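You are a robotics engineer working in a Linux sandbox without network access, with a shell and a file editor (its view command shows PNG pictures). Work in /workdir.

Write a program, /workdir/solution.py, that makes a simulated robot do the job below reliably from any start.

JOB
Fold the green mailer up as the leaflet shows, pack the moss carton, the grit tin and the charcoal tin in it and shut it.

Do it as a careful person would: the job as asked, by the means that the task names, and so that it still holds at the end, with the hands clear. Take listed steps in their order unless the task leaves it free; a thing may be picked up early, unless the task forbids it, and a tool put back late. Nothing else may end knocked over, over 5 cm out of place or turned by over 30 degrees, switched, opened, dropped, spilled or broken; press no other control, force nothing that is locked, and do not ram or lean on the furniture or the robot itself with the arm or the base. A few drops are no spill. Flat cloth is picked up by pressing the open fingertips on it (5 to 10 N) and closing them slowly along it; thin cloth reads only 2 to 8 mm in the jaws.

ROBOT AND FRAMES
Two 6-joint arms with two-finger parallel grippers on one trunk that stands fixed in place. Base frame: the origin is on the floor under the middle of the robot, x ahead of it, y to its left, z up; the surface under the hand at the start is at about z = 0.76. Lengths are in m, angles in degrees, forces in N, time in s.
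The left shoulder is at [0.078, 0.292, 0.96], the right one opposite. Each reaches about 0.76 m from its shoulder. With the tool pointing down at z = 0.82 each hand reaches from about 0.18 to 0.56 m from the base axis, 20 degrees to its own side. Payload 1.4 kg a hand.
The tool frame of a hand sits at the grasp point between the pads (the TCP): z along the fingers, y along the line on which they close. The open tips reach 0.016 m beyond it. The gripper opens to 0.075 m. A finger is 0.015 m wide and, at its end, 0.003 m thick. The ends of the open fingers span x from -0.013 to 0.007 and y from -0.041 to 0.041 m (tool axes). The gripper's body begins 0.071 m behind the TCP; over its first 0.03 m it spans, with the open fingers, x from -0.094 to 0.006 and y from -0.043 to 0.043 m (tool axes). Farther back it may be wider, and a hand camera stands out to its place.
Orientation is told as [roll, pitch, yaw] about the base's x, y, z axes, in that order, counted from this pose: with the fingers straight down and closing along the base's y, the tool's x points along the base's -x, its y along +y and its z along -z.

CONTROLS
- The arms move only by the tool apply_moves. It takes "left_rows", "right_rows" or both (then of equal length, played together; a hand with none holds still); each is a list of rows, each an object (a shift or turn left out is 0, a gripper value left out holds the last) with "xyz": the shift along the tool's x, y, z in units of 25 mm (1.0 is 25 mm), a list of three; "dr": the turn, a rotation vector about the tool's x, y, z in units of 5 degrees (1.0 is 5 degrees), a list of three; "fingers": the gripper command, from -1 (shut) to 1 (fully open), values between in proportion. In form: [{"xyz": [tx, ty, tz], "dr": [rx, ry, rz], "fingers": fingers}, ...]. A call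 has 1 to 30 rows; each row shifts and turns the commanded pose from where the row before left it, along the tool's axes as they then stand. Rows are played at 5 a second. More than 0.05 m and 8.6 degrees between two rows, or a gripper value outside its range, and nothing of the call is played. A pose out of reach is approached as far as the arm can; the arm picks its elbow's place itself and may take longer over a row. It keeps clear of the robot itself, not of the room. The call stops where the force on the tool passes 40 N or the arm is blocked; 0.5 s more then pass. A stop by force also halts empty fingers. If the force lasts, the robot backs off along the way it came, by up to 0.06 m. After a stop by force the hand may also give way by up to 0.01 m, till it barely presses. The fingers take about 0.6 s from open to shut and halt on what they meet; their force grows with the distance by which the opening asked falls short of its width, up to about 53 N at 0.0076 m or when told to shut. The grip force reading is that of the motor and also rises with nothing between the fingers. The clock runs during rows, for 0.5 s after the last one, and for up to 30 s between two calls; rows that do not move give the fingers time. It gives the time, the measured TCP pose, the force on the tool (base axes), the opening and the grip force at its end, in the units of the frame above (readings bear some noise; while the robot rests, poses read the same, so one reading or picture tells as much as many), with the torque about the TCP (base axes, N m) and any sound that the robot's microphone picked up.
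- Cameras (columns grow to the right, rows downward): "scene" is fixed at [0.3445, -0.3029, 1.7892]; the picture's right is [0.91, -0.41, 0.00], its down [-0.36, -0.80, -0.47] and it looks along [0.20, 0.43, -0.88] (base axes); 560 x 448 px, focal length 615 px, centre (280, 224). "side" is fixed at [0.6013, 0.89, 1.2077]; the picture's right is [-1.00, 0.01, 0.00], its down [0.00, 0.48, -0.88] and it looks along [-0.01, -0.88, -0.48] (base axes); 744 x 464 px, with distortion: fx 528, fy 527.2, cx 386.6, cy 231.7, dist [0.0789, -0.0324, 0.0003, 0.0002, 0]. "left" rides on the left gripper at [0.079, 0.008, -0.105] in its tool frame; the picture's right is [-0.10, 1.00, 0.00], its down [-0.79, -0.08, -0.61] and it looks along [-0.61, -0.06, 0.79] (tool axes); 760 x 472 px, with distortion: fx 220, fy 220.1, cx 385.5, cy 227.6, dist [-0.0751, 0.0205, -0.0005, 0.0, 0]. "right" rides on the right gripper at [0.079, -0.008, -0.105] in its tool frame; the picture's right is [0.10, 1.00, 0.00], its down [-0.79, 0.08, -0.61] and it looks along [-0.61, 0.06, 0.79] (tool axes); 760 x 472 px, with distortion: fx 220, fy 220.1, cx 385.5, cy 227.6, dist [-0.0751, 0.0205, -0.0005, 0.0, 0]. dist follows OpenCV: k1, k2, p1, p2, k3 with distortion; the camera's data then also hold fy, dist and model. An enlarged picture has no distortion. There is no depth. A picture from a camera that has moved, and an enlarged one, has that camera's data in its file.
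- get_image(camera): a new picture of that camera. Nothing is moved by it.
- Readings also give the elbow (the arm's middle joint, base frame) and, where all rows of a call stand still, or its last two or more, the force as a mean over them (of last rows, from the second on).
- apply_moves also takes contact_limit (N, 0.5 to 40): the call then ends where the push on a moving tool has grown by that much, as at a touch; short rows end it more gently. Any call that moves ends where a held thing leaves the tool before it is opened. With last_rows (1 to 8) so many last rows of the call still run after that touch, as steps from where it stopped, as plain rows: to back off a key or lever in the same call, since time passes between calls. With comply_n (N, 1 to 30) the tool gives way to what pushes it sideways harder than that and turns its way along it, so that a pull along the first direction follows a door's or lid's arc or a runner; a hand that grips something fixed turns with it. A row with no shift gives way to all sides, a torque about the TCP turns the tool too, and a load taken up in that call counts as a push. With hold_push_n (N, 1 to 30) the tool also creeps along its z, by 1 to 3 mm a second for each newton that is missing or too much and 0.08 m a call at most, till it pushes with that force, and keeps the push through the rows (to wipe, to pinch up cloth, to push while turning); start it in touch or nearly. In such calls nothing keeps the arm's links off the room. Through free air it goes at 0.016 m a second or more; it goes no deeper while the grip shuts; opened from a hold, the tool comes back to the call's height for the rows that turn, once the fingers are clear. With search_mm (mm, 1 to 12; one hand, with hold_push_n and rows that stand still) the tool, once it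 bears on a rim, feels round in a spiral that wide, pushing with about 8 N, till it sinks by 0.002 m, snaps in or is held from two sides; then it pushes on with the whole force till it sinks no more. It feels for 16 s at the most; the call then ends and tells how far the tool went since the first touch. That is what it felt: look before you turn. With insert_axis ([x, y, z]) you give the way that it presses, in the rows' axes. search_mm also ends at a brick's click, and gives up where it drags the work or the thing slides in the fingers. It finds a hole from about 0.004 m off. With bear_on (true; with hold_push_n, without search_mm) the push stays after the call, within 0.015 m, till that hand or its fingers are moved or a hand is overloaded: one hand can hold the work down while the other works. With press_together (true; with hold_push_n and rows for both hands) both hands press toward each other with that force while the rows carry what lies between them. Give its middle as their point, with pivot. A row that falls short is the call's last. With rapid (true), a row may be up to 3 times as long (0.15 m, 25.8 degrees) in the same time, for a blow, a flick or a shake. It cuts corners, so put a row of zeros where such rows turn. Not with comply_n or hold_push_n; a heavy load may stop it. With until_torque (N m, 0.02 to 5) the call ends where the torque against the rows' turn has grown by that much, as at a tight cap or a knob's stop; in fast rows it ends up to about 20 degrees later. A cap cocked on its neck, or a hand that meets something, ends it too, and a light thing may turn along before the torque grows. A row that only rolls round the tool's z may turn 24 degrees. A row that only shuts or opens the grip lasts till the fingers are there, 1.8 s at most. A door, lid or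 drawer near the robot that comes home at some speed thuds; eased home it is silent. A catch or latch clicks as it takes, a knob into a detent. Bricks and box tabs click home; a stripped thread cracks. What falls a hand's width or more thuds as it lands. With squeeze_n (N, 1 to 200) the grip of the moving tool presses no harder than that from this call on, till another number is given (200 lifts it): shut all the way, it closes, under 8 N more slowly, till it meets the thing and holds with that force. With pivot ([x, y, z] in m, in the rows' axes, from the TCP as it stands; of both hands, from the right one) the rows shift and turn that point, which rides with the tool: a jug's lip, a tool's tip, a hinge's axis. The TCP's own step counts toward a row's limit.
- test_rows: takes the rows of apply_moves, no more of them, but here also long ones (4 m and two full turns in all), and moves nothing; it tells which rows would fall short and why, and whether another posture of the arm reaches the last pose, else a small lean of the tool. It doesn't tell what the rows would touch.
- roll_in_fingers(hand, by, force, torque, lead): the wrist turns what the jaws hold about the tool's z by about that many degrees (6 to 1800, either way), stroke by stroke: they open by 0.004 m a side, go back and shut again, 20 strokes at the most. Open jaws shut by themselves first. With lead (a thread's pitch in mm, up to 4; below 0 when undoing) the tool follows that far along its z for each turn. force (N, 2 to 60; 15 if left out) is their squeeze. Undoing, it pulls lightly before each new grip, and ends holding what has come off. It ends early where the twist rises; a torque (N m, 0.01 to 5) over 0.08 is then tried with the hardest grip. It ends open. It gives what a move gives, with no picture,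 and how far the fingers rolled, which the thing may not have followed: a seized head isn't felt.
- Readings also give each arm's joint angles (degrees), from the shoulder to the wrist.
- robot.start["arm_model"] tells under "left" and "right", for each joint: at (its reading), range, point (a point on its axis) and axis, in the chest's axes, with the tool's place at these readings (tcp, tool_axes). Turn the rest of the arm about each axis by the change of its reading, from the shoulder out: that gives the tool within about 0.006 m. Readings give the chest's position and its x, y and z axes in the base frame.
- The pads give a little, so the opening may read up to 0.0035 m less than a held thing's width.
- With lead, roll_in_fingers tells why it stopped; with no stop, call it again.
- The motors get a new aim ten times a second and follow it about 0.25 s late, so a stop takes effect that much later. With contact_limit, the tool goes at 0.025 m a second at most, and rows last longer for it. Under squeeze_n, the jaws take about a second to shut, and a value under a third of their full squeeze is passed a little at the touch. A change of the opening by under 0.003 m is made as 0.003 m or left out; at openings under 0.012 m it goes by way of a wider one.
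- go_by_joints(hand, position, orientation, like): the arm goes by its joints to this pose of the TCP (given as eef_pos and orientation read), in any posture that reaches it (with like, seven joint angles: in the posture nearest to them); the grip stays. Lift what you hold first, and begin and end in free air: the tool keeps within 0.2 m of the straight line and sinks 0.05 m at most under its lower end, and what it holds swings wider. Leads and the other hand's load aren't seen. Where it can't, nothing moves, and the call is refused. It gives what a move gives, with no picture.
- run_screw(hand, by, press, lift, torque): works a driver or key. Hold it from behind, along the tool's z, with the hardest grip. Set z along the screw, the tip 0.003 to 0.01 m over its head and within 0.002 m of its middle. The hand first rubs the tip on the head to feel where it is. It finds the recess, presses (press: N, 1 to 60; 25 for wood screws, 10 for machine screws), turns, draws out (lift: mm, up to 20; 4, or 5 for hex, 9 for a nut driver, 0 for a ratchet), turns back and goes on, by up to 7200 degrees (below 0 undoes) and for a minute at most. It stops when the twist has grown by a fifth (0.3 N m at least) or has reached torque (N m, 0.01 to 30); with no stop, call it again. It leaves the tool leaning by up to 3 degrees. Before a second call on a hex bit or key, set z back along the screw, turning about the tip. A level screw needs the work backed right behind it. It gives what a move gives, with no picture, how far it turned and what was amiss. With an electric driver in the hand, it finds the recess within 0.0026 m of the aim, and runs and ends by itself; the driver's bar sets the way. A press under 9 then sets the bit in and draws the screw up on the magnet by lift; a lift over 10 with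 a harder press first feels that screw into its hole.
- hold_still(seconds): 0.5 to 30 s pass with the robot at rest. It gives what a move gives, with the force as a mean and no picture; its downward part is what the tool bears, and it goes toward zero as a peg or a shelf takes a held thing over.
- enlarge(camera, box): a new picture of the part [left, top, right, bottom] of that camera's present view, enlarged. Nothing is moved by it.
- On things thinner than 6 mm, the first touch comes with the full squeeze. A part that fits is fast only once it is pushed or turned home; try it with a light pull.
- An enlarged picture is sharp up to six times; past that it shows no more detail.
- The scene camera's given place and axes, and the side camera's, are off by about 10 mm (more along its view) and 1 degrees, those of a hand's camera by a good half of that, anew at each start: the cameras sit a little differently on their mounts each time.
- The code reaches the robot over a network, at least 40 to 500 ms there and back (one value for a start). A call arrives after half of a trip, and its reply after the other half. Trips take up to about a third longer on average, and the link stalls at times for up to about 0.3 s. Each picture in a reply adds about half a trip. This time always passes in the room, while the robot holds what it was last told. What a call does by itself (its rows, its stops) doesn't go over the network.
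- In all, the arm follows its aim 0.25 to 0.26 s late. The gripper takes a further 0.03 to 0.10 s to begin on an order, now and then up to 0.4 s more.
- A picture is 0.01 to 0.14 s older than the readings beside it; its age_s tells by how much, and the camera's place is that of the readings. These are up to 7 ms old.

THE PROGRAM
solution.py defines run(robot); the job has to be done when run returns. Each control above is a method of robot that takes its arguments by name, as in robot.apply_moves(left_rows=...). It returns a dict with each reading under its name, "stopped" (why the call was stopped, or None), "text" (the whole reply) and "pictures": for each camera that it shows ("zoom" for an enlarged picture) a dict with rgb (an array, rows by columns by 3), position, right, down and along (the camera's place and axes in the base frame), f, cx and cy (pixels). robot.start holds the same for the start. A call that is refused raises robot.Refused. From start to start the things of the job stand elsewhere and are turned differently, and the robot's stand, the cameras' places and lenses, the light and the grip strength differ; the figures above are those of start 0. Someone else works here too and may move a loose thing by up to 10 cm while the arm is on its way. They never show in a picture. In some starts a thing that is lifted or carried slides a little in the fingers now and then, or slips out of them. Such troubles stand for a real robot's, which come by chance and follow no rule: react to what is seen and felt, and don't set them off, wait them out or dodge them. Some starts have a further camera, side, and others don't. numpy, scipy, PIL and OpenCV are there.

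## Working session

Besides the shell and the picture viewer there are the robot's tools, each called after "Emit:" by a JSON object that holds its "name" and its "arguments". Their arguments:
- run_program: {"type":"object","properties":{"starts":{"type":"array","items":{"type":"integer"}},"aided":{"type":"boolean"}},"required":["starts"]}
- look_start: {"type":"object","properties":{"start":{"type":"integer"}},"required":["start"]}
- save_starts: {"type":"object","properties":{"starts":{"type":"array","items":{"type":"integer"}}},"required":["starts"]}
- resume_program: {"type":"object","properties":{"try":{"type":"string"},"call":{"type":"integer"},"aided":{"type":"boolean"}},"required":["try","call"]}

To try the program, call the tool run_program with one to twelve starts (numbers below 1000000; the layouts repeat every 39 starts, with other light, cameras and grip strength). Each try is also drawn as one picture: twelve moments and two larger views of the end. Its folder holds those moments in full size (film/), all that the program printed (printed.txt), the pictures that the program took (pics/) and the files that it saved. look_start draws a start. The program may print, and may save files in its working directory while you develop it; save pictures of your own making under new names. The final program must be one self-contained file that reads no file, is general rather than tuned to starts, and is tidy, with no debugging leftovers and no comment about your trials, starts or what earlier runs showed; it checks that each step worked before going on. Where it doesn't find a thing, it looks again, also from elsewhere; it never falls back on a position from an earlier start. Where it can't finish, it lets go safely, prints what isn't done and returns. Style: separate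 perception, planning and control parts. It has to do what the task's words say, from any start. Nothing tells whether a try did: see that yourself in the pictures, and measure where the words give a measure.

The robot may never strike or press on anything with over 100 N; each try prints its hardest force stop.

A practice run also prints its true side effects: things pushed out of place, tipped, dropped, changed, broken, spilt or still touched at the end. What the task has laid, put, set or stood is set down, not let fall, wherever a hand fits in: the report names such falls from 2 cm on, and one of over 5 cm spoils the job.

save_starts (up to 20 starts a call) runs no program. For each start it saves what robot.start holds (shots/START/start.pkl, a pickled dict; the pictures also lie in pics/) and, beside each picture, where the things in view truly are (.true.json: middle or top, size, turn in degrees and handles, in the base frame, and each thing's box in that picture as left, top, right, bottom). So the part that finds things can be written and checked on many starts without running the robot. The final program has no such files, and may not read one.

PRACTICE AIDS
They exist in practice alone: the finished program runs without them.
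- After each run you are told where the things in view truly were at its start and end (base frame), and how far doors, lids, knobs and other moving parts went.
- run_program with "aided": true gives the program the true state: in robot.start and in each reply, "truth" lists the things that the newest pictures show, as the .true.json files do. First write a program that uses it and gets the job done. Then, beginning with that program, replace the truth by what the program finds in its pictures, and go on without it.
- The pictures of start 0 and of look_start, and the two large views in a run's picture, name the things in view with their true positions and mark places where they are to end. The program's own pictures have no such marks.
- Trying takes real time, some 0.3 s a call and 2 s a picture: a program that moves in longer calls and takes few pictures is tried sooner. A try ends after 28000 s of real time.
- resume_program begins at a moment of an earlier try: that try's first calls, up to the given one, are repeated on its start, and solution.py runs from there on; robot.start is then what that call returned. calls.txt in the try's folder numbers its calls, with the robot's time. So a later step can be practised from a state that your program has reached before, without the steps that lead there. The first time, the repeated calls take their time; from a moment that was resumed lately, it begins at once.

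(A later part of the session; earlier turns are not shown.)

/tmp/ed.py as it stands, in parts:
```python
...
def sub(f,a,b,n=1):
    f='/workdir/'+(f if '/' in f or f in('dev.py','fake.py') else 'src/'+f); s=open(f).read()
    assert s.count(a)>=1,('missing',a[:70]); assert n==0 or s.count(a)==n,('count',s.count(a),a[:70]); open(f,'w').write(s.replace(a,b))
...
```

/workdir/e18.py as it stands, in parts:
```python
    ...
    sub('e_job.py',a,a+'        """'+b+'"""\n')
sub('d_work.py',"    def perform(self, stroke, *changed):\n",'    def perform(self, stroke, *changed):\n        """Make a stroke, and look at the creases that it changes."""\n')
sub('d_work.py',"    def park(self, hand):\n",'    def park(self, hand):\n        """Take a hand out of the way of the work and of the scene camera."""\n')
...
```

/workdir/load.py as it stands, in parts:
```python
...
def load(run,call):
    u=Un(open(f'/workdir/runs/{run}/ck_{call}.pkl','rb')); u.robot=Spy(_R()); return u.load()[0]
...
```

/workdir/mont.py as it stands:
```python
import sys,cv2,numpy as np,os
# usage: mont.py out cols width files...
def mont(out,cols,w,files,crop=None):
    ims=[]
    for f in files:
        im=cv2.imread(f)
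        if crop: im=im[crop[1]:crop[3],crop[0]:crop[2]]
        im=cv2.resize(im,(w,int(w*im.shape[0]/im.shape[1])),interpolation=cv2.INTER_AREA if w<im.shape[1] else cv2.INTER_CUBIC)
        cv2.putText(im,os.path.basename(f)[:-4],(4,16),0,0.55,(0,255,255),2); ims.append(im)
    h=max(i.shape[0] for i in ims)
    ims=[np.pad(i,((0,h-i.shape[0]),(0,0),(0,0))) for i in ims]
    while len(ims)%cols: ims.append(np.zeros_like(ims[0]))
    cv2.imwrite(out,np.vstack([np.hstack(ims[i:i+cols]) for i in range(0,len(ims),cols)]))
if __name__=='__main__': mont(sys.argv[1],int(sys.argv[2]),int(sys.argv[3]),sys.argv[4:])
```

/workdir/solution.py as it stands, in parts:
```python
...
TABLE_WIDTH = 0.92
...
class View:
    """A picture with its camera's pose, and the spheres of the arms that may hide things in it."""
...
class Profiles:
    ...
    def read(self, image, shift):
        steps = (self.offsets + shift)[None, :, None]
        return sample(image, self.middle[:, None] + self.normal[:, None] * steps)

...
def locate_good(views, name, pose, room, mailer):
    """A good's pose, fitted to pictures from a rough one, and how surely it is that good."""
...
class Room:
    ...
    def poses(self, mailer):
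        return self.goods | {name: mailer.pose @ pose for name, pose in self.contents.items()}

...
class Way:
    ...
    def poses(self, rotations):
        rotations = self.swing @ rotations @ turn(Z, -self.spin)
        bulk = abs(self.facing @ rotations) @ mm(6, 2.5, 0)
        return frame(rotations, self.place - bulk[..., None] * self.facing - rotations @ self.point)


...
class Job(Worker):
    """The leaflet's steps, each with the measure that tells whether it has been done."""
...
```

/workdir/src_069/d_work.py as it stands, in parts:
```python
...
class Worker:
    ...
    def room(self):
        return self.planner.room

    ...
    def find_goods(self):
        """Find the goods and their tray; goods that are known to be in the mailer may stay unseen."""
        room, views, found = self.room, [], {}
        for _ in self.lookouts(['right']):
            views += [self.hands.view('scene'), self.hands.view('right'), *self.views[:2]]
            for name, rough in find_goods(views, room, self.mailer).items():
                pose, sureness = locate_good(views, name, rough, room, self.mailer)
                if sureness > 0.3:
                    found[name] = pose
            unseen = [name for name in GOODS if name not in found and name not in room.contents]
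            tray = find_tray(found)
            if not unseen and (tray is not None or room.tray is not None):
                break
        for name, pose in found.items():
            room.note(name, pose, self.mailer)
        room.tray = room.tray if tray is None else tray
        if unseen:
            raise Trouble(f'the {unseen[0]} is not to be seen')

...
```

Emit:
{"name": "run_program", "arguments": {"starts": [67,65,68,37]}}

```text
start 67: the program ran to its end; ended at 925 s after 553 calls; force stops 0; side effects: none; picture: runs/070_start67/film.png
truly, at the start (base frame, m): green mailer middle [0.33, 0.153, 0.721], turned -114.0 degrees; moss carton middle [0.305, -0.243, 0.736], turned 88.0 degrees; green mailer inside top [0.334, 0.151, 0.723], turned -114.0 degrees; grit tin middle [0.223, -0.245, 0.735], turned 96.0 degrees; charcoal tin middle [0.387, -0.242, 0.736], turned 95.0 degrees; goods tray middle [0.305, -0.243, 0.725], turned 91.0 degrees; green mailer right outer wall middle [0.28, 0.038, 0.721], turned to -0.0 degrees (shut 90.0, open 0.0); green mailer right back ear middle [0.364, 0.012, 0.721], turned to 0.0 degrees (shut 90.0, open 0.0); green mailer back wall middle [0.412, 0.117, 0.721], turned to -0.0 degrees (shut 90.0, open 0.0); green mailer right wall top middle [0.265, 0.005, 0.721], turned to 0.0 degrees (shut 90.0, open 0.0); green mailer right front ear middle [0.204, 0.083, 0.721], turned to -0.0 degrees (shut 90.0, open 0.0); green mailer front wall middle [0.249, 0.189, 0.721], turned to 0.0 degrees (shut 90.0, open 0.0); green mailer right inner wall middle [0.251, -0.028, 0.721], turned to 0.0 degrees (shut 90.0, open 0.0); green mailer right lid wing middle [0.449, -0.015, 0.721], turned to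 0.0 degrees (shut 90.0, open 0.0); green mailer lid middle [0.492, 0.082, 0.721], turned to -0.0 degrees (shut 90.0, open 0.0); green mailer left outer wall middle [0.381, 0.268, 0.721], turned to -0.0 degrees (shut 90.0, open 0.0)
truly, at the end (base frame, m): green mailer middle [0.384, 0.01, 0.721], turned -94.0 degrees; moss carton middle [0.383, -0.043, 0.733], turned 0.0 degrees; green mailer inside top [0.388, 0.01, 0.723], turned -94.0 degrees; grit tin middle [0.387, 0.003, 0.732], turned -4.0 degrees; charcoal tin middle [0.394, 0.061, 0.733], turned 123.0 degrees; goods tray middle [0.305, -0.243, 0.725], turned 91.0 degrees; green mailer right wall top middle [0.377, -0.08, 0.787], turned to 87.6 degrees (shut 90.0, open 0.0); green mailer left wall top middle [0.391, 0.1, 0.787], turned to 89.9 degrees (shut 90.0, open 0.0); green mailer right outer wall middle [0.377, -0.083, 0.754], turned to 89.6 degrees (shut 90.0, open 0.0); green mailer right front ear middle [0.345, -0.077, 0.753], turned to 89.5 degrees (shut 90.0, open 0.0); green mailer right lid wing middle [0.379, -0.072, 0.76], turned to 89.1 degrees (shut 90.0, open 0.0); green mailer right inner wall middle [0.377, -0.076, 0.755], turned to 91.8 degrees (shut 90.0, open 0.0); green mailer left front ear middle [0.359, 0.102, 0.753], turned to 89.5 degrees (shut 90.0, open 0.0); green mailer right back ear middle [0.408, -0.082, 0.752], turned to 89.5 degrees (shut 90.0, open 0.0); green mailer left outer wall middle [0.391, 0.103, 0.754], turned to 89.6 degrees (shut 90.0, open 0.0); green mailer left lid wing middle [0.392, 0.092, 0.76], turned to 89.1 degrees (shut 90.0, open 0.0)
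truly, parts that move: green mailer right outer wall turns from 90 (shut) to 0 (open) degrees: -0 at the start, -0.1 to 90.4 on the way, 89.6 at the end; green mailer right back ear turns from 90 (shut) to 0 (open) degrees: 0 at the start, -0.2 to 154.9 on the way, 89.5 at the end; green mailer back wall turns from 90 (shut) to 0 (open) degrees: -0 at the start, -0.2 to 91.2 on the way, 90.9 at the end; green mailer right wall top turns from 90 (shut) to 0 (open) degrees: 0 at the start, 0 to 97.6 on the way, 87.6 at the end; green mailer right front ear turns from 90 (shut) to 0 (open) degrees: -0 at the start, -11.6 to 159.2 on the way, 89.5 at the end; green mailer front wall turns from 90 (shut) to 0 (open) degrees: 0 at the start, 0 to 142 on the way, 89.4 at the end; green mailer right inner wall turns from 90 (shut) to 0 (open) degrees: 0 at the start, 0 to 109.2 on the way, 91.8 at the end; green mailer right lid wing turns from 90 (shut) to 0 (open) degrees: 0 at the start, 0 to 156.8 on the way, 89.1 at the end
While trying to lock the left inner wall: no hand gets at the place.

start 65: the program ran to its end; ended at 1396 s after 833 calls; force stops 0; side effects: none; picture: runs/070_start65/film.png
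truly, at the start (base frame, m): green mailer middle [0.371, 0.274, 0.721], turned -73.0 degrees; moss carton middle [0.405, -0.092, 0.736], turned 96.0 degrees; green mailer inside top [0.375, 0.275, 0.723], turned -73.0 degrees; grit tin middle [0.324, -0.105, 0.735], turned 104.0 degrees; charcoal tin middle [0.486, -0.079, 0.736], turned 103.0 degrees; green mailer front wall middle [0.286, 0.248, 0.721], turned to 0.0 degrees (shut 90.0, open 0.0); green mailer back wall middle [0.457, 0.3, 0.721], turned to -0.0 degrees (shut 90.0, open 0.0); green mailer left front ear middle [0.254, 0.358, 0.721], turned to -0.0 degrees (shut 90.0, open 0.0); green mailer left outer wall middle [0.335, 0.394, 0.721], turned to -0.0 degrees (shut 90.0, open 0.0); green mailer right front ear middle [0.321, 0.138, 0.721], turned to -0.0 degrees (shut 90.0, open 0.0); green mailer right outer wall middle [0.408, 0.153, 0.721], turned to -0.0 degrees (shut 90.0, open 0.0); green mailer left wall top middle [0.325, 0.429, 0.721], turned to 0.0 degrees (shut 90.0, open 0.0); green mailer left back ear middle [0.422, 0.409, 0.721], turned to 0.0 degrees (shut 90.0, open 0.0); green mailer right back ear middle [0.489, 0.189, 0.721], turned to 0.0 degrees (shut 90.0, open 0.0); green mailer right wall top middle [0.418, 0.119, 0.721], turned to 0.0 degrees (shut 90.0, open 0.0); plastic beaker middle [0.471, -0.684, 0.801], turned 180.0 degrees
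truly, at the end (base frame, m): green mailer middle [0.398, 0.102, 0.721], turned -90.0 degrees; moss carton middle [0.402, 0.05, 0.733], turned 0.0 degrees; green mailer inside top [0.402, 0.102, 0.723], turned -90.0 degrees; grit tin middle [0.404, 0.098, 0.732], turned -1.0 degrees; charcoal tin middle [0.404, 0.156, 0.733], turned 116.0 degrees; green mailer left wall top middle [0.397, 0.193, 0.787], turned to 89.9 degrees (shut 90.0, open 0.0); green mailer left front ear middle [0.366, 0.192, 0.753], turned to 89.5 degrees (shut 90.0, open 0.0); green mailer left outer wall middle [0.397, 0.196, 0.754], turned to 89.6 degrees (shut 90.0, open 0.0); green mailer left lid wing middle [0.399, 0.185, 0.76], turned to 89.1 degrees (shut 90.0, open 0.0); green mailer left inner wall middle [0.397, 0.189, 0.755], turned to 89.5 degrees (shut 90.0, open 0.0); green mailer left back ear middle [0.428, 0.193, 0.752], turned to 89.5 degrees (shut 90.0, open 0.0); plant guide card middle [0.174, -0.631, 0.829], turned -158.0 degrees; green mailer lid middle [0.398, 0.102, 0.784], turned to 91.2 degrees (shut 90.0, open 0.0); green mailer front wall middle [0.341, 0.102, 0.754], turned to 89.2 degrees (shut 90.0, open 0.0); green mailer tuck flap middle [0.344, 0.102, 0.753], turned to 88.4 degrees (shut 90.0, open 0.0); clip jar clip middle [0.279, -0.72, 0.882], turned to 150.0 degrees (shut 0.0, open 150.0)
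truly, parts that move: green mailer front wall turns from 90 (shut) to 0 (open) degrees: 0 at the start, 0 to 147.6 on the way, 89.2 at the end; green mailer back wall turns from 90 (shut) to 0 (open) degrees: -0 at the start, -1 to 91.2 on the way, 91.2 at the end; green mailer left front ear turns from 90 (shut) to 0 (open) degrees: -0 at the start, -26.6 to 157.7 on the way, 89.5 at the end; green mailer left outer wall turns from 90 (shut) to 0 (open) degrees: -0 at the start, -0.1 to 89.9 on the way, 89.6 at the end; green mailer right front ear turns from 90 (shut) to 0 (open) degrees: -0 at the start, -26.6 to 150.6 on the way, 89.5 at the end; green mailer right outer wall turns from 90 (shut) to 0 (open) degrees: -0 at the start, -0.1 to 90.4 on the way, 89.6 at the end; green mailer left wall top turns from 90 (shut) to 0 (open) degrees: 0 at the start, 0 to 98.2 on the way, 89.9 at the end; green mailer left back ear turns from 90 (shut) to 0 (open) degrees: 0 at the start, -0.7 to 145.1 on the way, 89.5 at the end
While trying to lift the lid: no hand gets at the place.
While trying to lock the right inner wall: no hand gets at the place.
While trying to raise the left side wall: no hand gets at the place.
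While trying to raise the left side wall: no hand gets at the place.
While trying to pack the grit tin: the grit tin has been moved.
While trying to pack the grit tin: no hand gets at the place.
While trying to pack the grit tin: the grit tin has been moved.
While trying to pack the grit tin: no hand gets at the place.
While trying to pack the grit tin: the grit tin has been moved.
While trying to pack the grit tin: no hand gets at the place.
While trying to pack the grit tin: the grit tin has been moved.
While trying to pack the grit tin: no hand gets at the place.
While trying to pack the grit tin: the grit tin has been moved.

start 68: the program ran to its end; ended at 837 s after 469 calls; force stops 0; side effects: none; picture: runs/070_start68/film.png
truly, at the start (base frame, m): green mailer middle [0.43, 0.136, 0.721], turned -81.0 degrees; moss carton middle [0.51, -0.198, 0.736], turned -72.0 degrees; green mailer inside top [0.434, 0.137, 0.723], turned -81.0 degrees; grit tin middle [0.586, -0.168, 0.735], turned -64.0 degrees; charcoal tin middle [0.433, -0.227, 0.736], turned -65.0 degrees; goods tray middle [0.51, -0.198, 0.725], turned -69.0 degrees; green mailer right inner wall middle [0.461, -0.059, 0.721], turned to 0.0 degrees (shut 90.0, open 0.0); green mailer front wall middle [0.343, 0.122, 0.721], turned to 0.0 degrees (shut 90.0, open 0.0); green mailer right wall top middle [0.456, -0.024, 0.721], turned to 0.0 degrees (shut 90.0, open 0.0); green mailer right front ear middle [0.362, 0.009, 0.721], turned to -0.0 degrees (shut 90.0, open 0.0); green mailer left front ear middle [0.326, 0.236, 0.721], turned to -0.0 degrees (shut 90.0, open 0.0); green mailer right outer wall middle [0.45, 0.011, 0.721], turned to -0.0 degrees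 (shut 90.0, open 0.0); green mailer left outer wall middle [0.411, 0.26, 0.721], turned to -0.0 degrees (shut 90.0, open 0.0); green mailer right back ear middle [0.535, 0.036, 0.721], turned to 0.0 degrees (shut 90.0, open 0.0); green mailer left wall top middle [0.405, 0.296, 0.721], turned to 0.0 degrees (shut 90.0, open 0.0); green mailer back wall middle [0.518, 0.15, 0.721], turned to -0.0 degrees (shut 90.0, open 0.0)
truly, at the end (base frame, m): green mailer middle [0.427, 0.03, 0.721], turned -94.0 degrees; moss carton middle [0.434, -0.023, 0.733], turned -177.0 degrees; green mailer inside top [0.431, 0.03, 0.723], turned -94.0 degrees; grit tin middle [0.427, 0.027, 0.732], turned -6.0 degrees; charcoal tin middle [0.435, 0.08, 0.733], turned -28.0 degrees; green mailer left wall top middle [0.433, 0.12, 0.787], turned to 89.1 degrees (shut 90.0, open 0.0); green mailer left front ear middle [0.401, 0.122, 0.753], turned to 89.5 degrees (shut 90.0, open 0.0); green mailer right wall top middle [0.421, -0.06, 0.787], turned to 89.1 degrees (shut 90.0, open 0.0); goods tray middle [0.51, -0.198, 0.725], turned -69.0 degrees; green mailer left outer wall middle [0.433, 0.123, 0.754], turned to 89.6 degrees (shut 90.0, open 0.0); green mailer left lid wing middle [0.433, 0.112, 0.76], turned to 89.1 degrees (shut 90.0, open 0.0); green mailer left inner wall middle [0.432, 0.116, 0.755], turned to 90.2 degrees (shut 90.0, open 0.0); green mailer right front ear middle [0.389, -0.058, 0.753], turned to 89.5 degrees (shut 90.0, open 0.0); green mailer right outer wall middle [0.421, -0.063, 0.754], turned to 89.6 degrees (shut 90.0, open 0.0); green mailer left back ear middle [0.463, 0.118, 0.752], turned to 89.5 degrees (shut 90.0, open 0.0); green mailer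 right lid wing middle [0.423, -0.052, 0.76], turned to 89.1 degrees (shut 90.0, open 0.0)
truly, parts that move: green mailer right inner wall turns from 90 (shut) to 0 (open) degrees: 0 at the start, 0 to 107.7 on the way, 90.3 at the end; green mailer front wall turns from 90 (shut) to 0 (open) degrees: 0 at the start, 0 to 143.6 on the way, 89.2 at the end; green mailer right wall top turns from 90 (shut) to 0 (open) degrees: 0 at the start, -0.1 to 97.9 on the way, 89.1 at the end; green mailer right front ear turns from 90 (shut) to 0 (open) degrees: -0 at the start, -14.9 to 157.7 on the way, 89.5 at the end; green mailer left front ear turns from 90 (shut) to 0 (open) degrees: -0 at the start, -14.9 to 157.5 on the way, 89.5 at the end; green mailer right outer wall turns from 90 (shut) to 0 (open) degrees: -0 at the start, -0.1 to 90.4 on the way, 89.6 at the end; green mailer left outer wall turns from 90 (shut) to 0 (open) degrees: -0 at the start, -0 to 90.1 on the way, 89.6 at the end; green mailer right back ear turns from 90 (shut) to 0 (open) degrees: 0 at the start, -0.4 to 157 on the way, 89.5 at the end

start 37: the program ran to its end; ended at 1058 s after 516 calls; force stops 0; side effects: none; picture: runs/070_start37/film.png
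truly, at the start (base frame, m): green mailer middle [0.301, 0.182, 0.721], turned -66.0 degrees; moss carton middle [0.375, -0.181, 0.736], turned 123.0 degrees; green mailer inside top [0.305, 0.184, 0.723], turned -66.0 degrees; grit tin middle [0.309, -0.23, 0.735], turned 131.0 degrees; charcoal tin middle [0.441, -0.133, 0.736], turned 130.0 degrees; goods tray middle [0.375, -0.181, 0.725], turned 126.0 degrees; green mailer right back ear middle [0.428, 0.113, 0.721], turned to 0.0 degrees (shut 90.0, open 0.0); green mailer right outer wall middle [0.352, 0.067, 0.721], turned to -0.0 degrees (shut 90.0, open 0.0); green mailer back wall middle [0.383, 0.219, 0.721], turned to -0.0 degrees (shut 90.0, open 0.0); green mailer right wall top middle [0.367, 0.035, 0.721], turned to 0.0 degrees (shut 90.0, open 0.0); green mailer right inner wall middle [0.381, 0.002, 0.721], turned to 0.0 degrees (shut 90.0, open 0.0); green mailer right lid wing middle [0.506, 0.157, 0.721], turned to 0.0 degrees (shut 90.0, open 0.0); green mailer right front ear middle [0.268, 0.042, 0.721], turned to -0.0 degrees (shut 90.0, open 0.0); green mailer lid middle [0.462, 0.254, 0.721], turned to -0.0 degrees (shut 90.0, open 0.0); green mailer front wall middle [0.22, 0.146, 0.721], turned to 0.0 degrees (shut 90.0, open 0.0); green mailer left back ear middle [0.335, 0.323, 0.721], turned to 0.0 degrees (shut 90.0, open 0.0)
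truly, at the end (base frame, m): green mailer middle [0.353, 0.085, 0.721], turned -102.0 degrees; moss carton middle [0.348, 0.031, 0.733], turned 171.0 degrees; green mailer inside top [0.357, 0.084, 0.723], turned -102.0 degrees; grit tin middle [0.357, 0.078, 0.732], turned 166.0 degrees; charcoal tin middle [0.38, 0.134, 0.733], turned 144.0 degrees; green mailer left wall top middle [0.372, 0.173, 0.787], turned to 89.8 degrees (shut 90.0, open 0.0); green mailer left front ear middle [0.341, 0.18, 0.753], turned to 89.5 degrees (shut 90.0, open 0.0); green mailer left outer wall middle [0.373, 0.176, 0.754], turned to 89.6 degrees (shut 90.0, open 0.0); green mailer left lid wing middle [0.371, 0.165, 0.76], turned to 89.1 degrees (shut 90.0, open 0.0); green mailer left inner wall middle [0.371, 0.169, 0.755], turned to 89.5 degrees (shut 90.0, open 0.0); green mailer left back ear middle [0.402, 0.166, 0.752], turned to 89.5 degrees (shut 90.0, open 0.0); goods tray middle [0.375, -0.181, 0.725], turned 126.0 degrees; green mailer lid middle [0.353, 0.085, 0.784], turned to 91.3 degrees (shut 90.0, open 0.0); green mailer front wall middle [0.297, 0.097, 0.754], turned to 89.2 degrees (shut 90.0, open 0.0); green mailer tuck flap middle [0.3, 0.096, 0.753], turned to 88.3 degrees (shut 90.0, open 0.0); plant guide card middle [0.174, -0.681, 0.829], turned -158.0 degrees
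truly, parts that move: green mailer right back ear turns from 90 (shut) to 0 (open) degrees: 0 at the start, -0.5 to 158.1 on the way, 89.5 at the end; green mailer right outer wall turns from 90 (shut) to 0 (open) degrees: -0 at the start, -0.1 to 90.4 on the way, 89.6 at the end; green mailer back wall turns from 90 (shut) to 0 (open) degrees: -0 at the start, -0.2 to 91.2 on the way, 91.1 at the end; green mailer right wall top turns from 90 (shut) to 0 (open) degrees: 0 at the start, 0 to 97.9 on the way, 90.1 at the end; green mailer right inner wall turns from 90 (shut) to 0 (open) degrees: 0 at the start, 0 to 107.7 on the way, 89.3 at the end; green mailer right lid wing turns from 90 (shut) to 0 (open) degrees: 0 at the start, 0 to 155.4 on the way, 89.1 at the end; green mailer right front ear turns from 90 (shut) to 0 (open) degrees: -0 at the start, -17.2 to 154.3 on the way, 89.5 at the end; green mailer lid turns from 90 (shut) to 0 (open) degrees: -0 at the start, -13.3 to 91.3 on the way, 91.3 at the end
While trying to shut the lid: the fingers are held back.
```

```bash
cd /workdir; python3 mont.py a.png 2 700 runs/070_start67/film/11_*.png runs/070_start65/film/11_*.png runs/070_start68/film/11_*.png runs/070_start37/film/11_*.png; ls -l --time-style=full-iso runs/070_start*/printed.txt runs/070_start*/film.png; ls -l --time-style=full-iso runs/068_start*/film.png
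```

```text
-rw-r--r-- 1 agent agent 1410918 1970-01-01 00:00:00.000000000 +0000 runs/070_start37/film.png
-rw-r--r-- 1 agent agent      57 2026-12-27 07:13:43.934045815 +0000 runs/070_start37/printed.txt
-rw-r--r-- 1 agent agent 1459071 1970-01-01 00:00:00.000000000 +0000 runs/070_start65/film.png
-rw-r--r-- 1 agent agent     833 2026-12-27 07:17:27.339463564 +0000 runs/070_start65/printed.txt
-rw-r--r-- 1 agent agent 1580865 1970-01-01 00:00:00.000000000 +0000 runs/070_start67/film.png
-rw-r--r-- 1 agent agent      69 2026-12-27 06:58:05.623414565 +0000 runs/070_start67/printed.txt
-rw-r--r-- 1 agent agent 1604664 1970-01-01 00:00:00.000000000 +0000 runs/070_start68/film.png
-rw-r--r-- 1 agent agent       0 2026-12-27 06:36:15.605370166 +0000 runs/070_start68/printed.txt
-rw-r--r-- 1 agent agent 1591663 1970-01-01 00:00:00.000000000 +0000 runs/068_start25/film.png
-rw-r--r-- 1 agent agent 1549720 1970-01-01 00:00:00.000000000 +0000 runs/068_start26/film.png
-rw-r--r-- 1 agent agent 1607732 1970-01-01 00:00:00.000000000 +0000 runs/068_start27/film.png
-rw-r--r-- 1 agent agent 1515412 1970-01-01 00:00:00.000000000 +0000 runs/068_start28/film.png
-rw-r--r-- 1 agent agent 1517699 1970-01-01 00:00:00.000000000 +0000 runs/068_start29/film.png
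-rw-r--r-- 1 agent agent 1564623 1970-01-01 00:00:00.000000000 +0000 runs/068_start30/film.png
-rw-r--r-- 1 agent agent 1482198 1970-01-01 00:00:00.000000000 +0000 runs/068_start31/film.png
-rw-r--r-- 1 agent agent 1517731 1970-01-01 00:00:00.000000000 +0000 runs/068_start32/film.png
-rw-r--r-- 1 agent agent 1561399 1970-01-01 00:00:00.000000000 +0000 runs/068_start33/film.png
-rw-r--r-- 1 agent agent 1563792 1970-01-01 00:00:00.000000000 +0000 runs/068_start34/film.png
-rw-r--r-- 1 agent agent 1509935 1970-01-01 00:00:00.000000000 +0000 runs/068_start35/film.png
-rw-r--r-- 1 agent agent 1644328 1970-01-01 00:00:00.000000000 +0000 runs/068_start36/film.png
```

View /workdir/a.png

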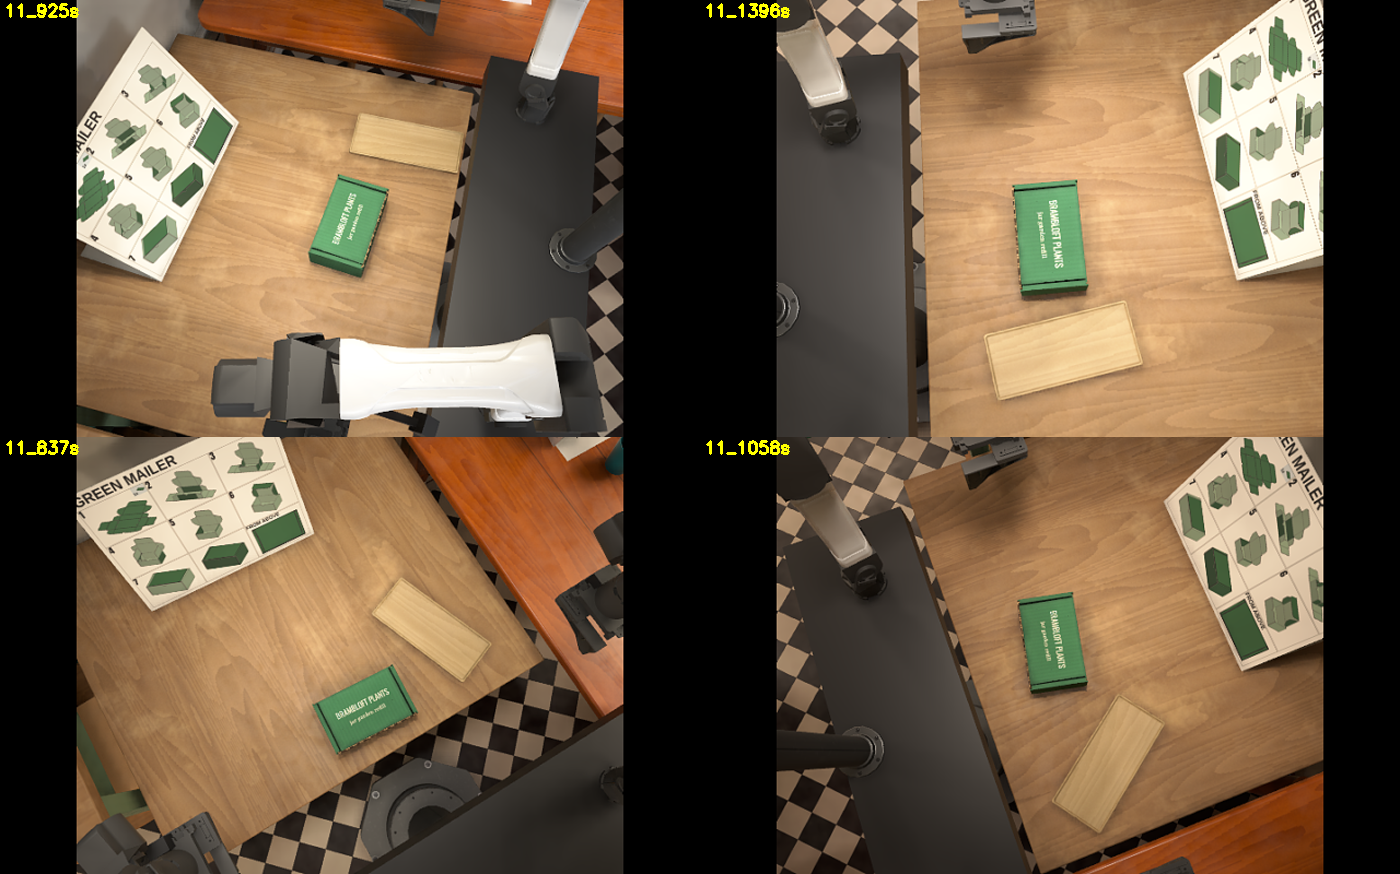

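```bash
cd /workdir && ls runs/070_start65/film; ls runs/070_start65/pics | grep png | tail -330 | tr '\n' ' ' | cut -c1-3800; python3 mont.py a.png 3 520 runs/070_start65/film/0[5-9]_*.png runs/070_start65/film/10_*.png; grep -n "def locate_good" -A32 src/*.py
```

```text
00_0s.png
01_45s.png
02_86s.png
03_177s.png
04_290s.png
05_473s.png
06_694s.png
07_858s.png
08_969s.png
09_1087s.png
10_1150s.png
11_1396s.png
199_zoom.png 200_left.png 201_right.png 209_zoom.png 210_left.png 211_right.png 217_zoom.png 218_left.png 219_right.png 224_zoom.png 225_left.png 226_right.png 229_zoom.png 230_left.png 231_right.png 236_zoom.png 237_left.png 238_right.png 244_zoom.png 245_left.png 246_right.png 253_zoom.png 254_left.png 255_right.png 262_zoom.png 263_left.png 264_right.png 266_zoom.png 267_left.png 268_right.png 273_zoom.png 274_left.png 275_right.png 281_zoom.png 282_left.png 283_right.png 288_zoom.png 289_left.png 290_right.png 301_zoom.png 302_left.png 303_right.png 305_zoom.png 306_left.png 307_right.png 312_zoom.png 313_left.png 314_right.png 318_zoom.png 319_left.png 320_right.png 322_zoom.png 323_left.png 324_right.png 331_zoom.png 332_left.png 333_right.png 336_zoom.png 337_left.png 338_right.png 340_zoom.png 341_left.png 342_right.png 347_zoom.png 348_left.png 349_right.png 356_zoom.png 357_left.png 358_right.png 360_zoom.png 361_left.png 362_right.png 367_zoom.png 368_left.png 369_right.png 382_zoom.png 383_left.png 384_right.png 386_zoom.png 387_left.png 388_right.png 397_zoom.png 398_left.png 399_right.png 401_zoom.png 402_left.png 403_right.png 405_zoom.png 406_left.png 407_right.png 413_zoom.png 414_left.png 415_right.png 418_zoom.png 419_left.png 420_right.png 424_zoom.png 425_left.png 426_right.png 428_zoom.png 429_left.png 430_right.png 437_zoom.png 438_left.png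 439_right.png 441_zoom.png 442_left.png 443_right.png 445_zoom.png 446_left.png 447_right.png 452_zoom.png 453_left.png 454_right.png 457_zoom.png 458_left.png 459_right.png 462_zoom.png 463_left.png 464_right.png 466_zoom.png 467_left.png 468_right.png 476_zoom.png 477_left.png 478_right.png 480_zoom.png 481_left.png 482_right.png 484_zoom.png 485_left.png 486_right.png 492_zoom.png 493_left.png 494_right.png 502_zoom.png 503_left.png 504_right.png 508_zoom.png 509_left.png 510_right.png 524_zoom.png 525_left.png 526_right.png 528_zoom.png 529_left.png 530_right.png 536_zoom.png 537_left.png 538_right.png 540_zoom.png 541_left.png 542_right.png 543_scene.png 544_right.png 546_right.png 551_zoom.png 552_left.png 553_right.png 559_zoom.png 560_left.png 561_right.png 562_scene.png 563_right.png 565_right.png 570_zoom.png 571_left.png 572_right.png 578_zoom.png 579_left.png 580_right.png 581_scene.png 582_right.png 584_right.png 587_zoom.png 588_left.png 589_right.png 591_zoom.png 592_left.png 593_right.png 594_scene.png 595_right.png 598_zoom.png 599_left.png 600_right.png 602_zoom.png 603_left.png 604_right.png 611_zoom.png 612_left.png 613_right.png 615_zoom.png 616_left.png 617_right.png 618_scene.png 619_right.png 621_right.png 624_zoom.png 625_left.png 626_right.png 628_zoom.png 629_left.png 630_right.png 631_scene.png 632_right.png 635_zoom.png 636_left.png 637_right.png 639_zoom.png 640_left.png 641_right.png 647_zoom.png 648_left.png 649_right.png 651_zoom.png 652_left.png 653_right.png 654_scene.png 655_right.png 657_right.png 660_zoom.png 661_left.png 662_right.png 664_zoom.png 665_left.png 666_right.png 667_scene.png 668_right.png 671_zoom.png 672_left.png 673_right.png 675_zoom.png 676_left.png 677_right.png 685_zoom.png 686_left.png 687_right.png 689_zoom.png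 690_left.png 691_right.png 692_scene.png 693_right.png 695_right.png 698_zoom.png 699_left.png 700_right.png 702_zoom.png 703_left.png 704_right.png 705_scene.png 706_right.png 709_zoom.png 710_left.png 711_right.png 713_zoom.png 714_left.png 715_right.png 722_zoom.png 723_left.png 724_right.png 726_zoom.png 727_left.png 728_right.png 729_scene.png 730_right.png 732_right.png 735_zoom.png 736_left.png 737_right.png 739_zoom.png 740_left.png 741_right.png 742_scene.png 743_right.png 745_scene.png 746_right.png 748_zoom.png 749_left.png 750_right.png 752_right.png 757_zoom.png 758_left.png 759_right.png 765_
src/b_per3.py:66:def locate_good(views, name, pose, room, mailer):
src/b_per3.py-67-    """A good's pose, fitted to pictures from a rough one, and how surely it is that good."""
src/b_per3.py-68-    span = np.arange(-0.072, 0.0721, 0.0012)
src/b_per3.py-69-    tops = [TopView(view, pose[0, 3] + span, pose[1, 3] + span, room, mailer) for view in views]
src/b_per3.py-70-
src/b_per3.py-71-    def cover(pose):
src/b_per3.py-72-        return sum(top.cover(name, pose) for top in tops)
src/b_per3.py-73-
src/b_per3.py-74-    pose = room.settled(pose, mailer)
src/b_per3.py-75-    for step in (0.008, 0.004, 0.002, 0.001):
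src/b_per3.py-76-        moves = [frame(place=step * way) for way in (X, -X, Y, -Y)]
src/b_per3.py-77-        moves += [frame(turn(Z, way * step * 1200)) for way in (1, -1) if name not in ROUND]
src/b_per3.py-78-        for _ in range(5):
src/b_per3.py-79-            best = max([pose, *(pose @ move for move in moves)], key=lambda moved: cover(moved)[0])
src/b_per3.py-80-            if best is pose:
src/b_per3.py-81-                break
src/b_per3.py-82-            pose = best
src/b_per3.py-83-    likeness, seen, size = cover(pose)
src/b_per3.py-84-    return room.settled(pose, mailer), likeness / max(seen, 0.6 * size / len(tops), 1)
src/b_per3.py-85-
src/b_per3.py-86-
src/b_per3.py-87-def find_goods(views, room, mailer):
src/b_per3.py-88-    """Rough poses of the goods, wherever they are on the table."""
src/b_per3.py-89-    xs, ys = room.grid(0.003, -0.02)
src/b_per3.py-90-    tops = [TopView(view, xs, ys, room, mailer) for view in views]
src/b_per3.py-91-    weight = np.maximum(sum(top.seen for top in tops), 1)
src/b_per3.py-92-    half, scores = 18, {}
src/b_per3.py-93-    for name in GOODS:
src/b_per3.py-94-        likeness = np.pad(sum(top.likeness[name] for top in tops) / weight, half).astype(np.float32)
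src/b_per3.py-95-        for yaw in [0] if name in ROUND else range(0, 180, 15):
src/b_per3.py-96-            shape = np.zeros((2 * half + 1,) * 2, np.uint8)
src/b_per3.py-97-            corners = footprint(name, frame(turn(Z, yaw)))[:, 1::-1] / 0.003 + half
src/b_per3.py-98-            cv2.fillConvexPoly(shape, np.round(corners * 16).astype(np.int32), 1, shift=4)
```

View /workdir/a.png

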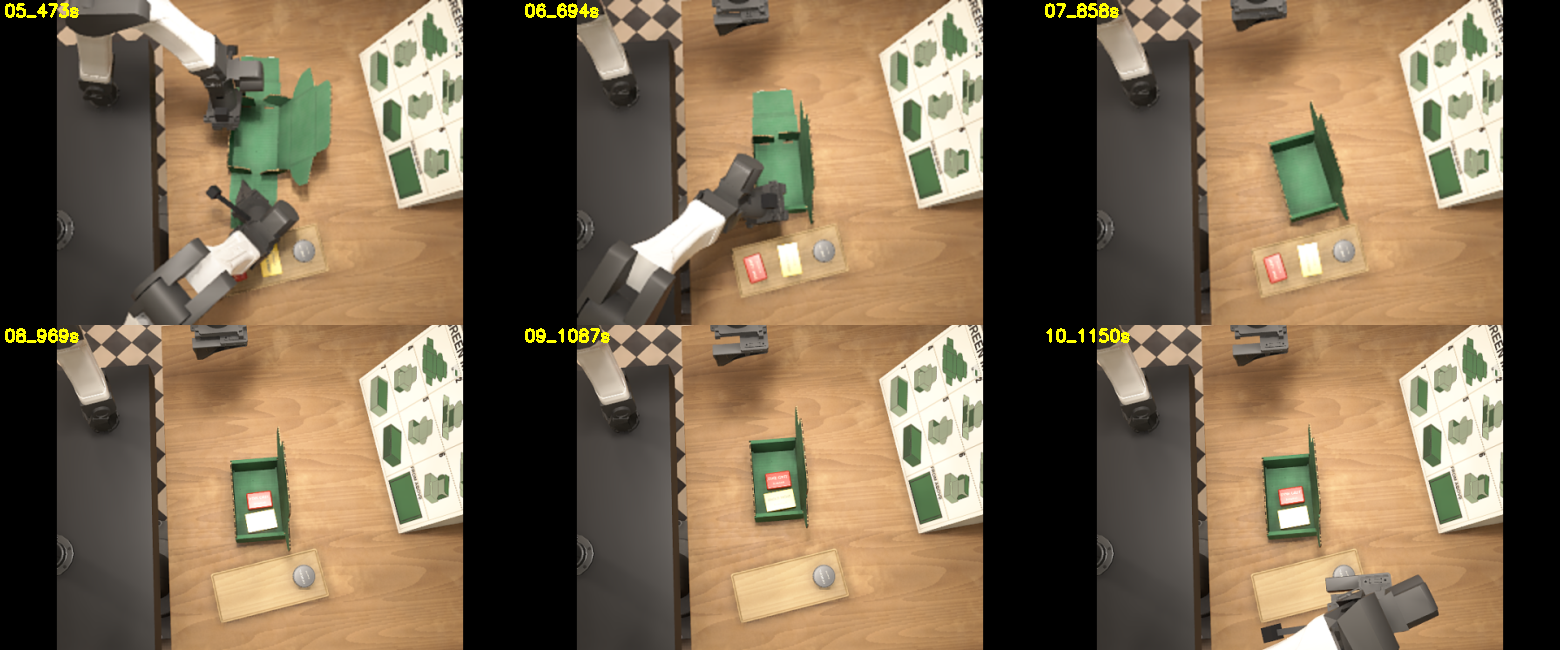

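```bash
cd /workdir && P=runs/070_start65/pics; python3 mont.py a.png 3 560 $P/581_scene.png $P/584_right.png $P/621_right.png $P/657_right.png $P/582_right.png $P/742_scene.png; python3 -c "
import json
for n in (584,621,657,695,732): print(n, json.load(open('$P/%d_right.json'%n))['position'])
"; sed -n 1,64p src/b_per3.py; sed -n 98,112p src/b_per3.py
```

```text
584 [0.3432, -0.322, 0.8398]
621 [0.3387, -0.3098, 0.829]
657 [0.3357, -0.3091, 0.8305]
695 [0.3442, -0.3196, 0.8196]
732 [0.4516, -0.3202, 0.8409]


def footprint(name, pose, height=0.):
    """The outline of a good at a height above its underside."""
    length, width, _ = GOODS[name]
    if name in ROUND:
        corners = rotate(turn(Z, np.arange(0, 360, 20)), length / 2 * X)
    else:
        corners = np.array([[1, 1, 0], [-1, 1, 0], [-1, -1, 0], [1, -1, 0]]) * [length / 2, width / 2, 0]
    return carry(pose, corners + height * Z)


def wood_colour(view, room):
    """The chroma and brightness that the table has in a picture."""
    xs, ys = room.grid(0.01)
    rgb, framed = view.from_above(xs, ys)
    colours = np.dstack([chroma(rgb), np.log(rgb.max(2) + 8)])
    warm = framed & (colours[..., :2] < -0.1).all(2)
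    return np.median(colours[warm], 0) if warm.sum() > 30 else np.array([-0.35, -0.4, 5.1])


class TopView:
    """A picture laid on the plane of the goods' tops, with each cell's likeness to each good from -1 to 1."""

    def __init__(self, view, xs, ys, room, mailer):
        self.eye, self.origin, self.cell = view.pose[:3, 3], np.array([xs[0], ys[0]]), xs[1] - xs[0]
        self.level = TABLE + 0.025
        rgb, framed = view.from_above(xs, ys, self.level)
        rough = np.stack([*np.meshgrid(xs[1::3], ys[1::3], indexing='ij')], -1)
        points = np.c_[rough.reshape(-1, 2), np.full(rough[..., 0].size, self.level)]
        free = view.sees(points) & (SLABS.cast(mailer, self.eye, points)[0] > 1)
        free &= (unit(points - self.eye)[:, 2] < -0.35) & ((points - self.eye) @ view.pose[:3, 2] > 0.03)
        self.seen = framed * cv2.resize(free.reshape(rough.shape[:2]).astype(np.float32), framed.shape[::-1])
        wood = wood_colour(view, room)
        redness, yellowness = np.moveaxis(wood[:2] - chroma(rgb), 2, 0)
        light = np.log(rgb.max(2) + 8) - wood[2]
        around = cv2.medianBlur(np.uint8(np.clip(128 + 50 * light, 0, 255)), round(0.045 / self.cell) * 2 + 1)
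        shade = light - (around / 50 - 128 / 50)
        green = (-redness - 0.55) / 0.08
        grey = np.maximum(np.minimum(-redness - 0.09, -yellowness - 0.1) / 0.06,
                          np.interp(-shade, [0.2, 0.55, 1.0, 1.3], [-1, 0.3, 0.3, 1]))
        least = np.minimum.reduce
        glare = least([(light - 0.03) / 0.1, (np.hypot(redness, yellowness) - 0.14) / 0.1, -green]).clip(max=0.4)
        likeness = {'moss carton': least([yellowness - redness - 0.27, yellowness - 0.1, 0.14 - redness]) / 0.1,
                    'grit tin': (redness - 0.2) / 0.15,
                    'charcoal tin': least([grey, -green, (0.35 - np.maximum(redness, yellowness)) / 0.1,
                                           np.maximum((-light - 0.2) / 0.2, 0.4)])}
        self.likeness = {name: cv2.GaussianBlur(np.float32(np.clip(np.maximum(value, glare), -1, 1) * self.seen),
                                                (0, 0), 0.0015 / self.cell)
                         for name, value in likeness.items()}

    def cells(self, points):
        """Where points appear in the plane, as columns and rows."""
        rays = points - self.eye
        places = self.eye + rays * (self.level - self.eye[2]) / rays[:, 2:]
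        return ((places[:, :2] - self.origin) / self.cell)[:, ::-1]

    def cover(self, name, pose):
        """The likeness that a good's silhouette covers, the part of it that is seen, and its size."""
        corners = self.cells(np.vstack([footprint(name, pose, height) for height in (0.001, GOODS[name][2])]))
        shape = np.zeros(self.seen.shape, np.uint8)
        cv2.fillConvexPoly(shape, cv2.convexHull(np.round(corners * 16).astype(np.int32)), 255, cv2.LINE_AA, 4)
        return np.array([(self.likeness[name] * shape).sum(), (self.seen * shape).sum(), shape.sum()]) / 255

            cv2.fillConvexPoly(shape, np.round(corners * 16).astype(np.int32), 1, shift=4)
            ring = cv2.dilate(shape, np.ones((9, 9), np.uint8)) - cv2.dilate(shape, np.ones((3, 3), np.uint8))
            inside, beside = (cv2.matchTemplate(image, (mask / mask.sum()).astype(np.float32), cv2.TM_CCORR)
                              for image, mask in ((likeness, shape), (np.maximum(likeness, 0), ring)))
            scores[name, yaw] = np.pad((inside - 1.5 * beside)[15:-15, 15:-15], 15, constant_values=-2)
    poses = {}
    while scores:
        name, yaw = max(scores, key=lambda key: scores[key].max())
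        i, j = np.unravel_index(scores[name, yaw].argmax(), weight.shape)
        poses[name] = on_table(xs[i], ys[j], yaw)
        taken = np.hypot(xs[:, None] - xs[i], ys - ys[j]) < 0.034
        scores = {key: np.where(taken, -2, score) for key, score in scores.items() if key[0] != name}
    return poses
```

View /workdir/a.png

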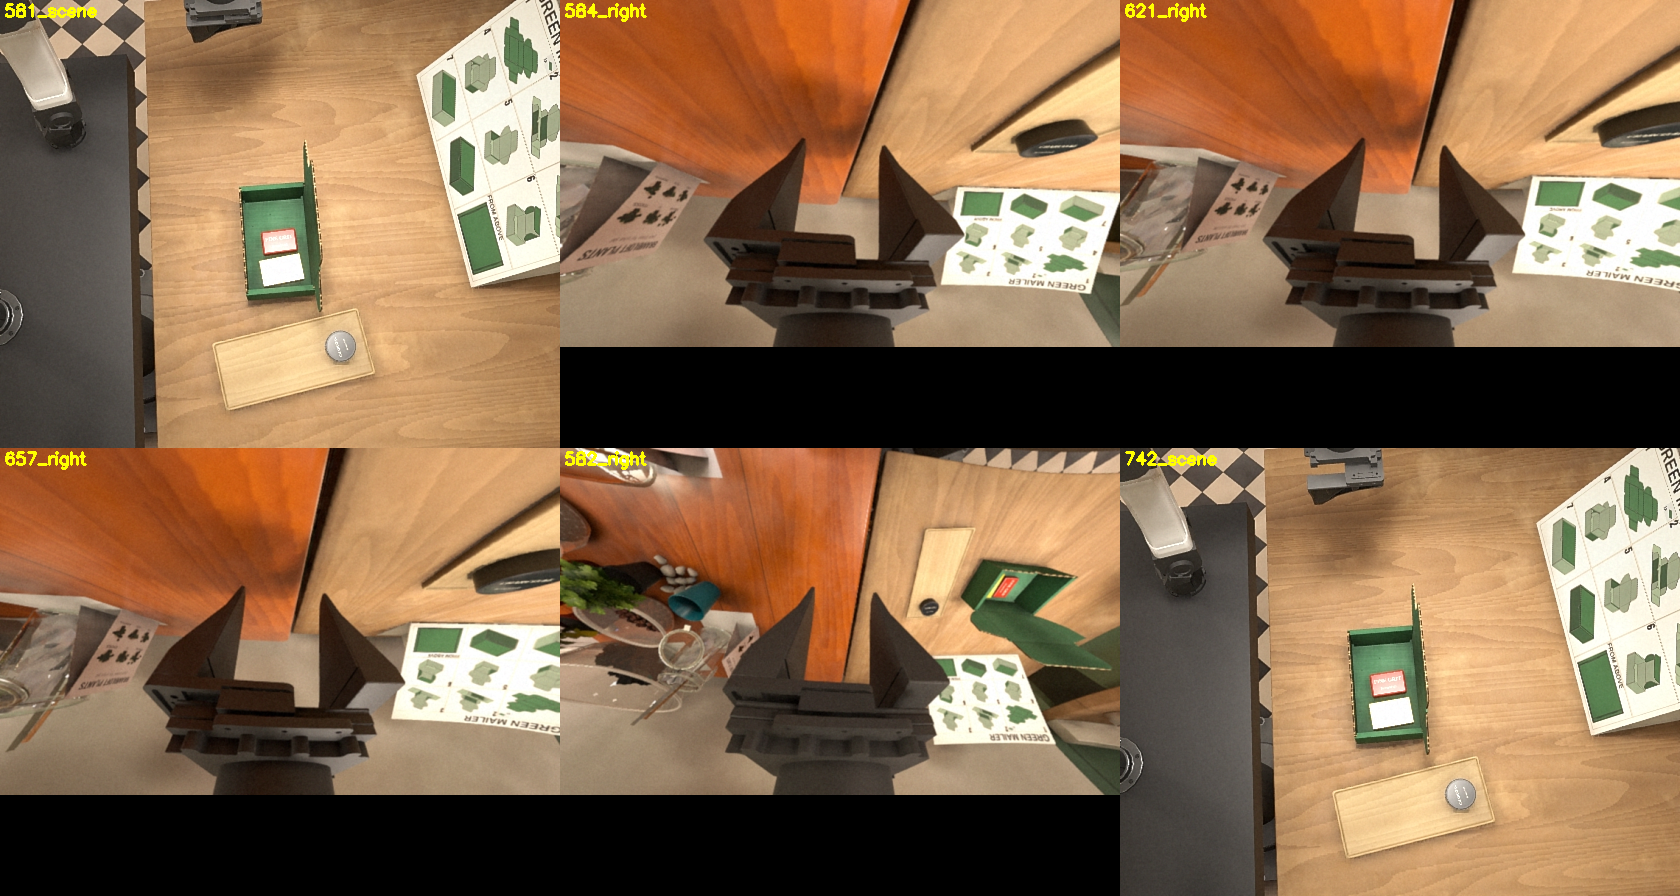

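```bash
cd /workdir && export OMP_NUM_THREADS=1 && python3 - <<'EOF'
from ed import *
sub('d_work.py', """        room, views, found = self.room, [], {}
""", """        room, views, found = self.room, [], {}
        known = room.poses(self.mailer)
""")
sub('d_work.py', """                pose, sureness = locate_good(views, name, rough, room, self.mailer)
                if sureness > 0.3:
                    found[name] = pose
""", """                for guess in [rough, known[name]] if name in known else [rough]:
                    pose, sureness = locate_good(views, name, guess, room, self.mailer)
                    if sureness > 0.3 and pose[1, 3] > room.left - TABLE_WIDTH + 0.02:  # not on the side table
                        found[name] = pose
                        break
""")
EOF
./mk final; awk 'length>120' solution.py; diff final_069.py solution.py
cat > t32.py <<'EOF'
import pickle
exec(open('solution.py').read())
class R: pass
for st in (28,37):
    r=R(); r.start=pickle.load(open(f'shots/{st}/start.pkl','rb')); j=Job(r)
    j.lookouts=lambda h: [0]
    j.hands.view=lambda c,box=None: View(r.start['pictures'][c])
    for k in range(2):
        try: j.find_goods()
        except Trouble as e: print(e)
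        print(st,{n:np.round(p[:2,3],3).tolist() for n,p in j.room.goods.items()})
EOF
timeout 40 python3 t32.py; cp solution.py final_071.py
```

```text
2117a2118
>         known = room.poses(self.mailer)
2121,2123c2122,2126
<                 pose, sureness = locate_good(views, name, rough, room, self.mailer)
<                 if sureness > 0.3:
<                     found[name] = pose
---
>                 for guess in [rough, known[name]] if name in known else [rough]:
>                     pose, sureness = locate_good(views, name, guess, room, self.mailer)
>                     if sureness > 0.3 and pose[1, 3] > room.left - TABLE_WIDTH + 0.02:  # not on the side table
>                         found[name] = pose
>                         break
28 {'charcoal tin': [0.402, -0.23], 'moss carton': [0.322, -0.236], 'grit tin': [0.24, -0.238]}
28 {'charcoal tin': [0.402, -0.23], 'moss carton': [0.322, -0.236], 'grit tin': [0.24, -0.238]}
37 {'charcoal tin': [0.432, -0.156], 'grit tin': [0.306, -0.26], 'moss carton': [0.371, -0.208]}
37 {'charcoal tin': [0.432, -0.156], 'grit tin': [0.306, -0.26], 'moss carton': [0.371, -0.208]}
```

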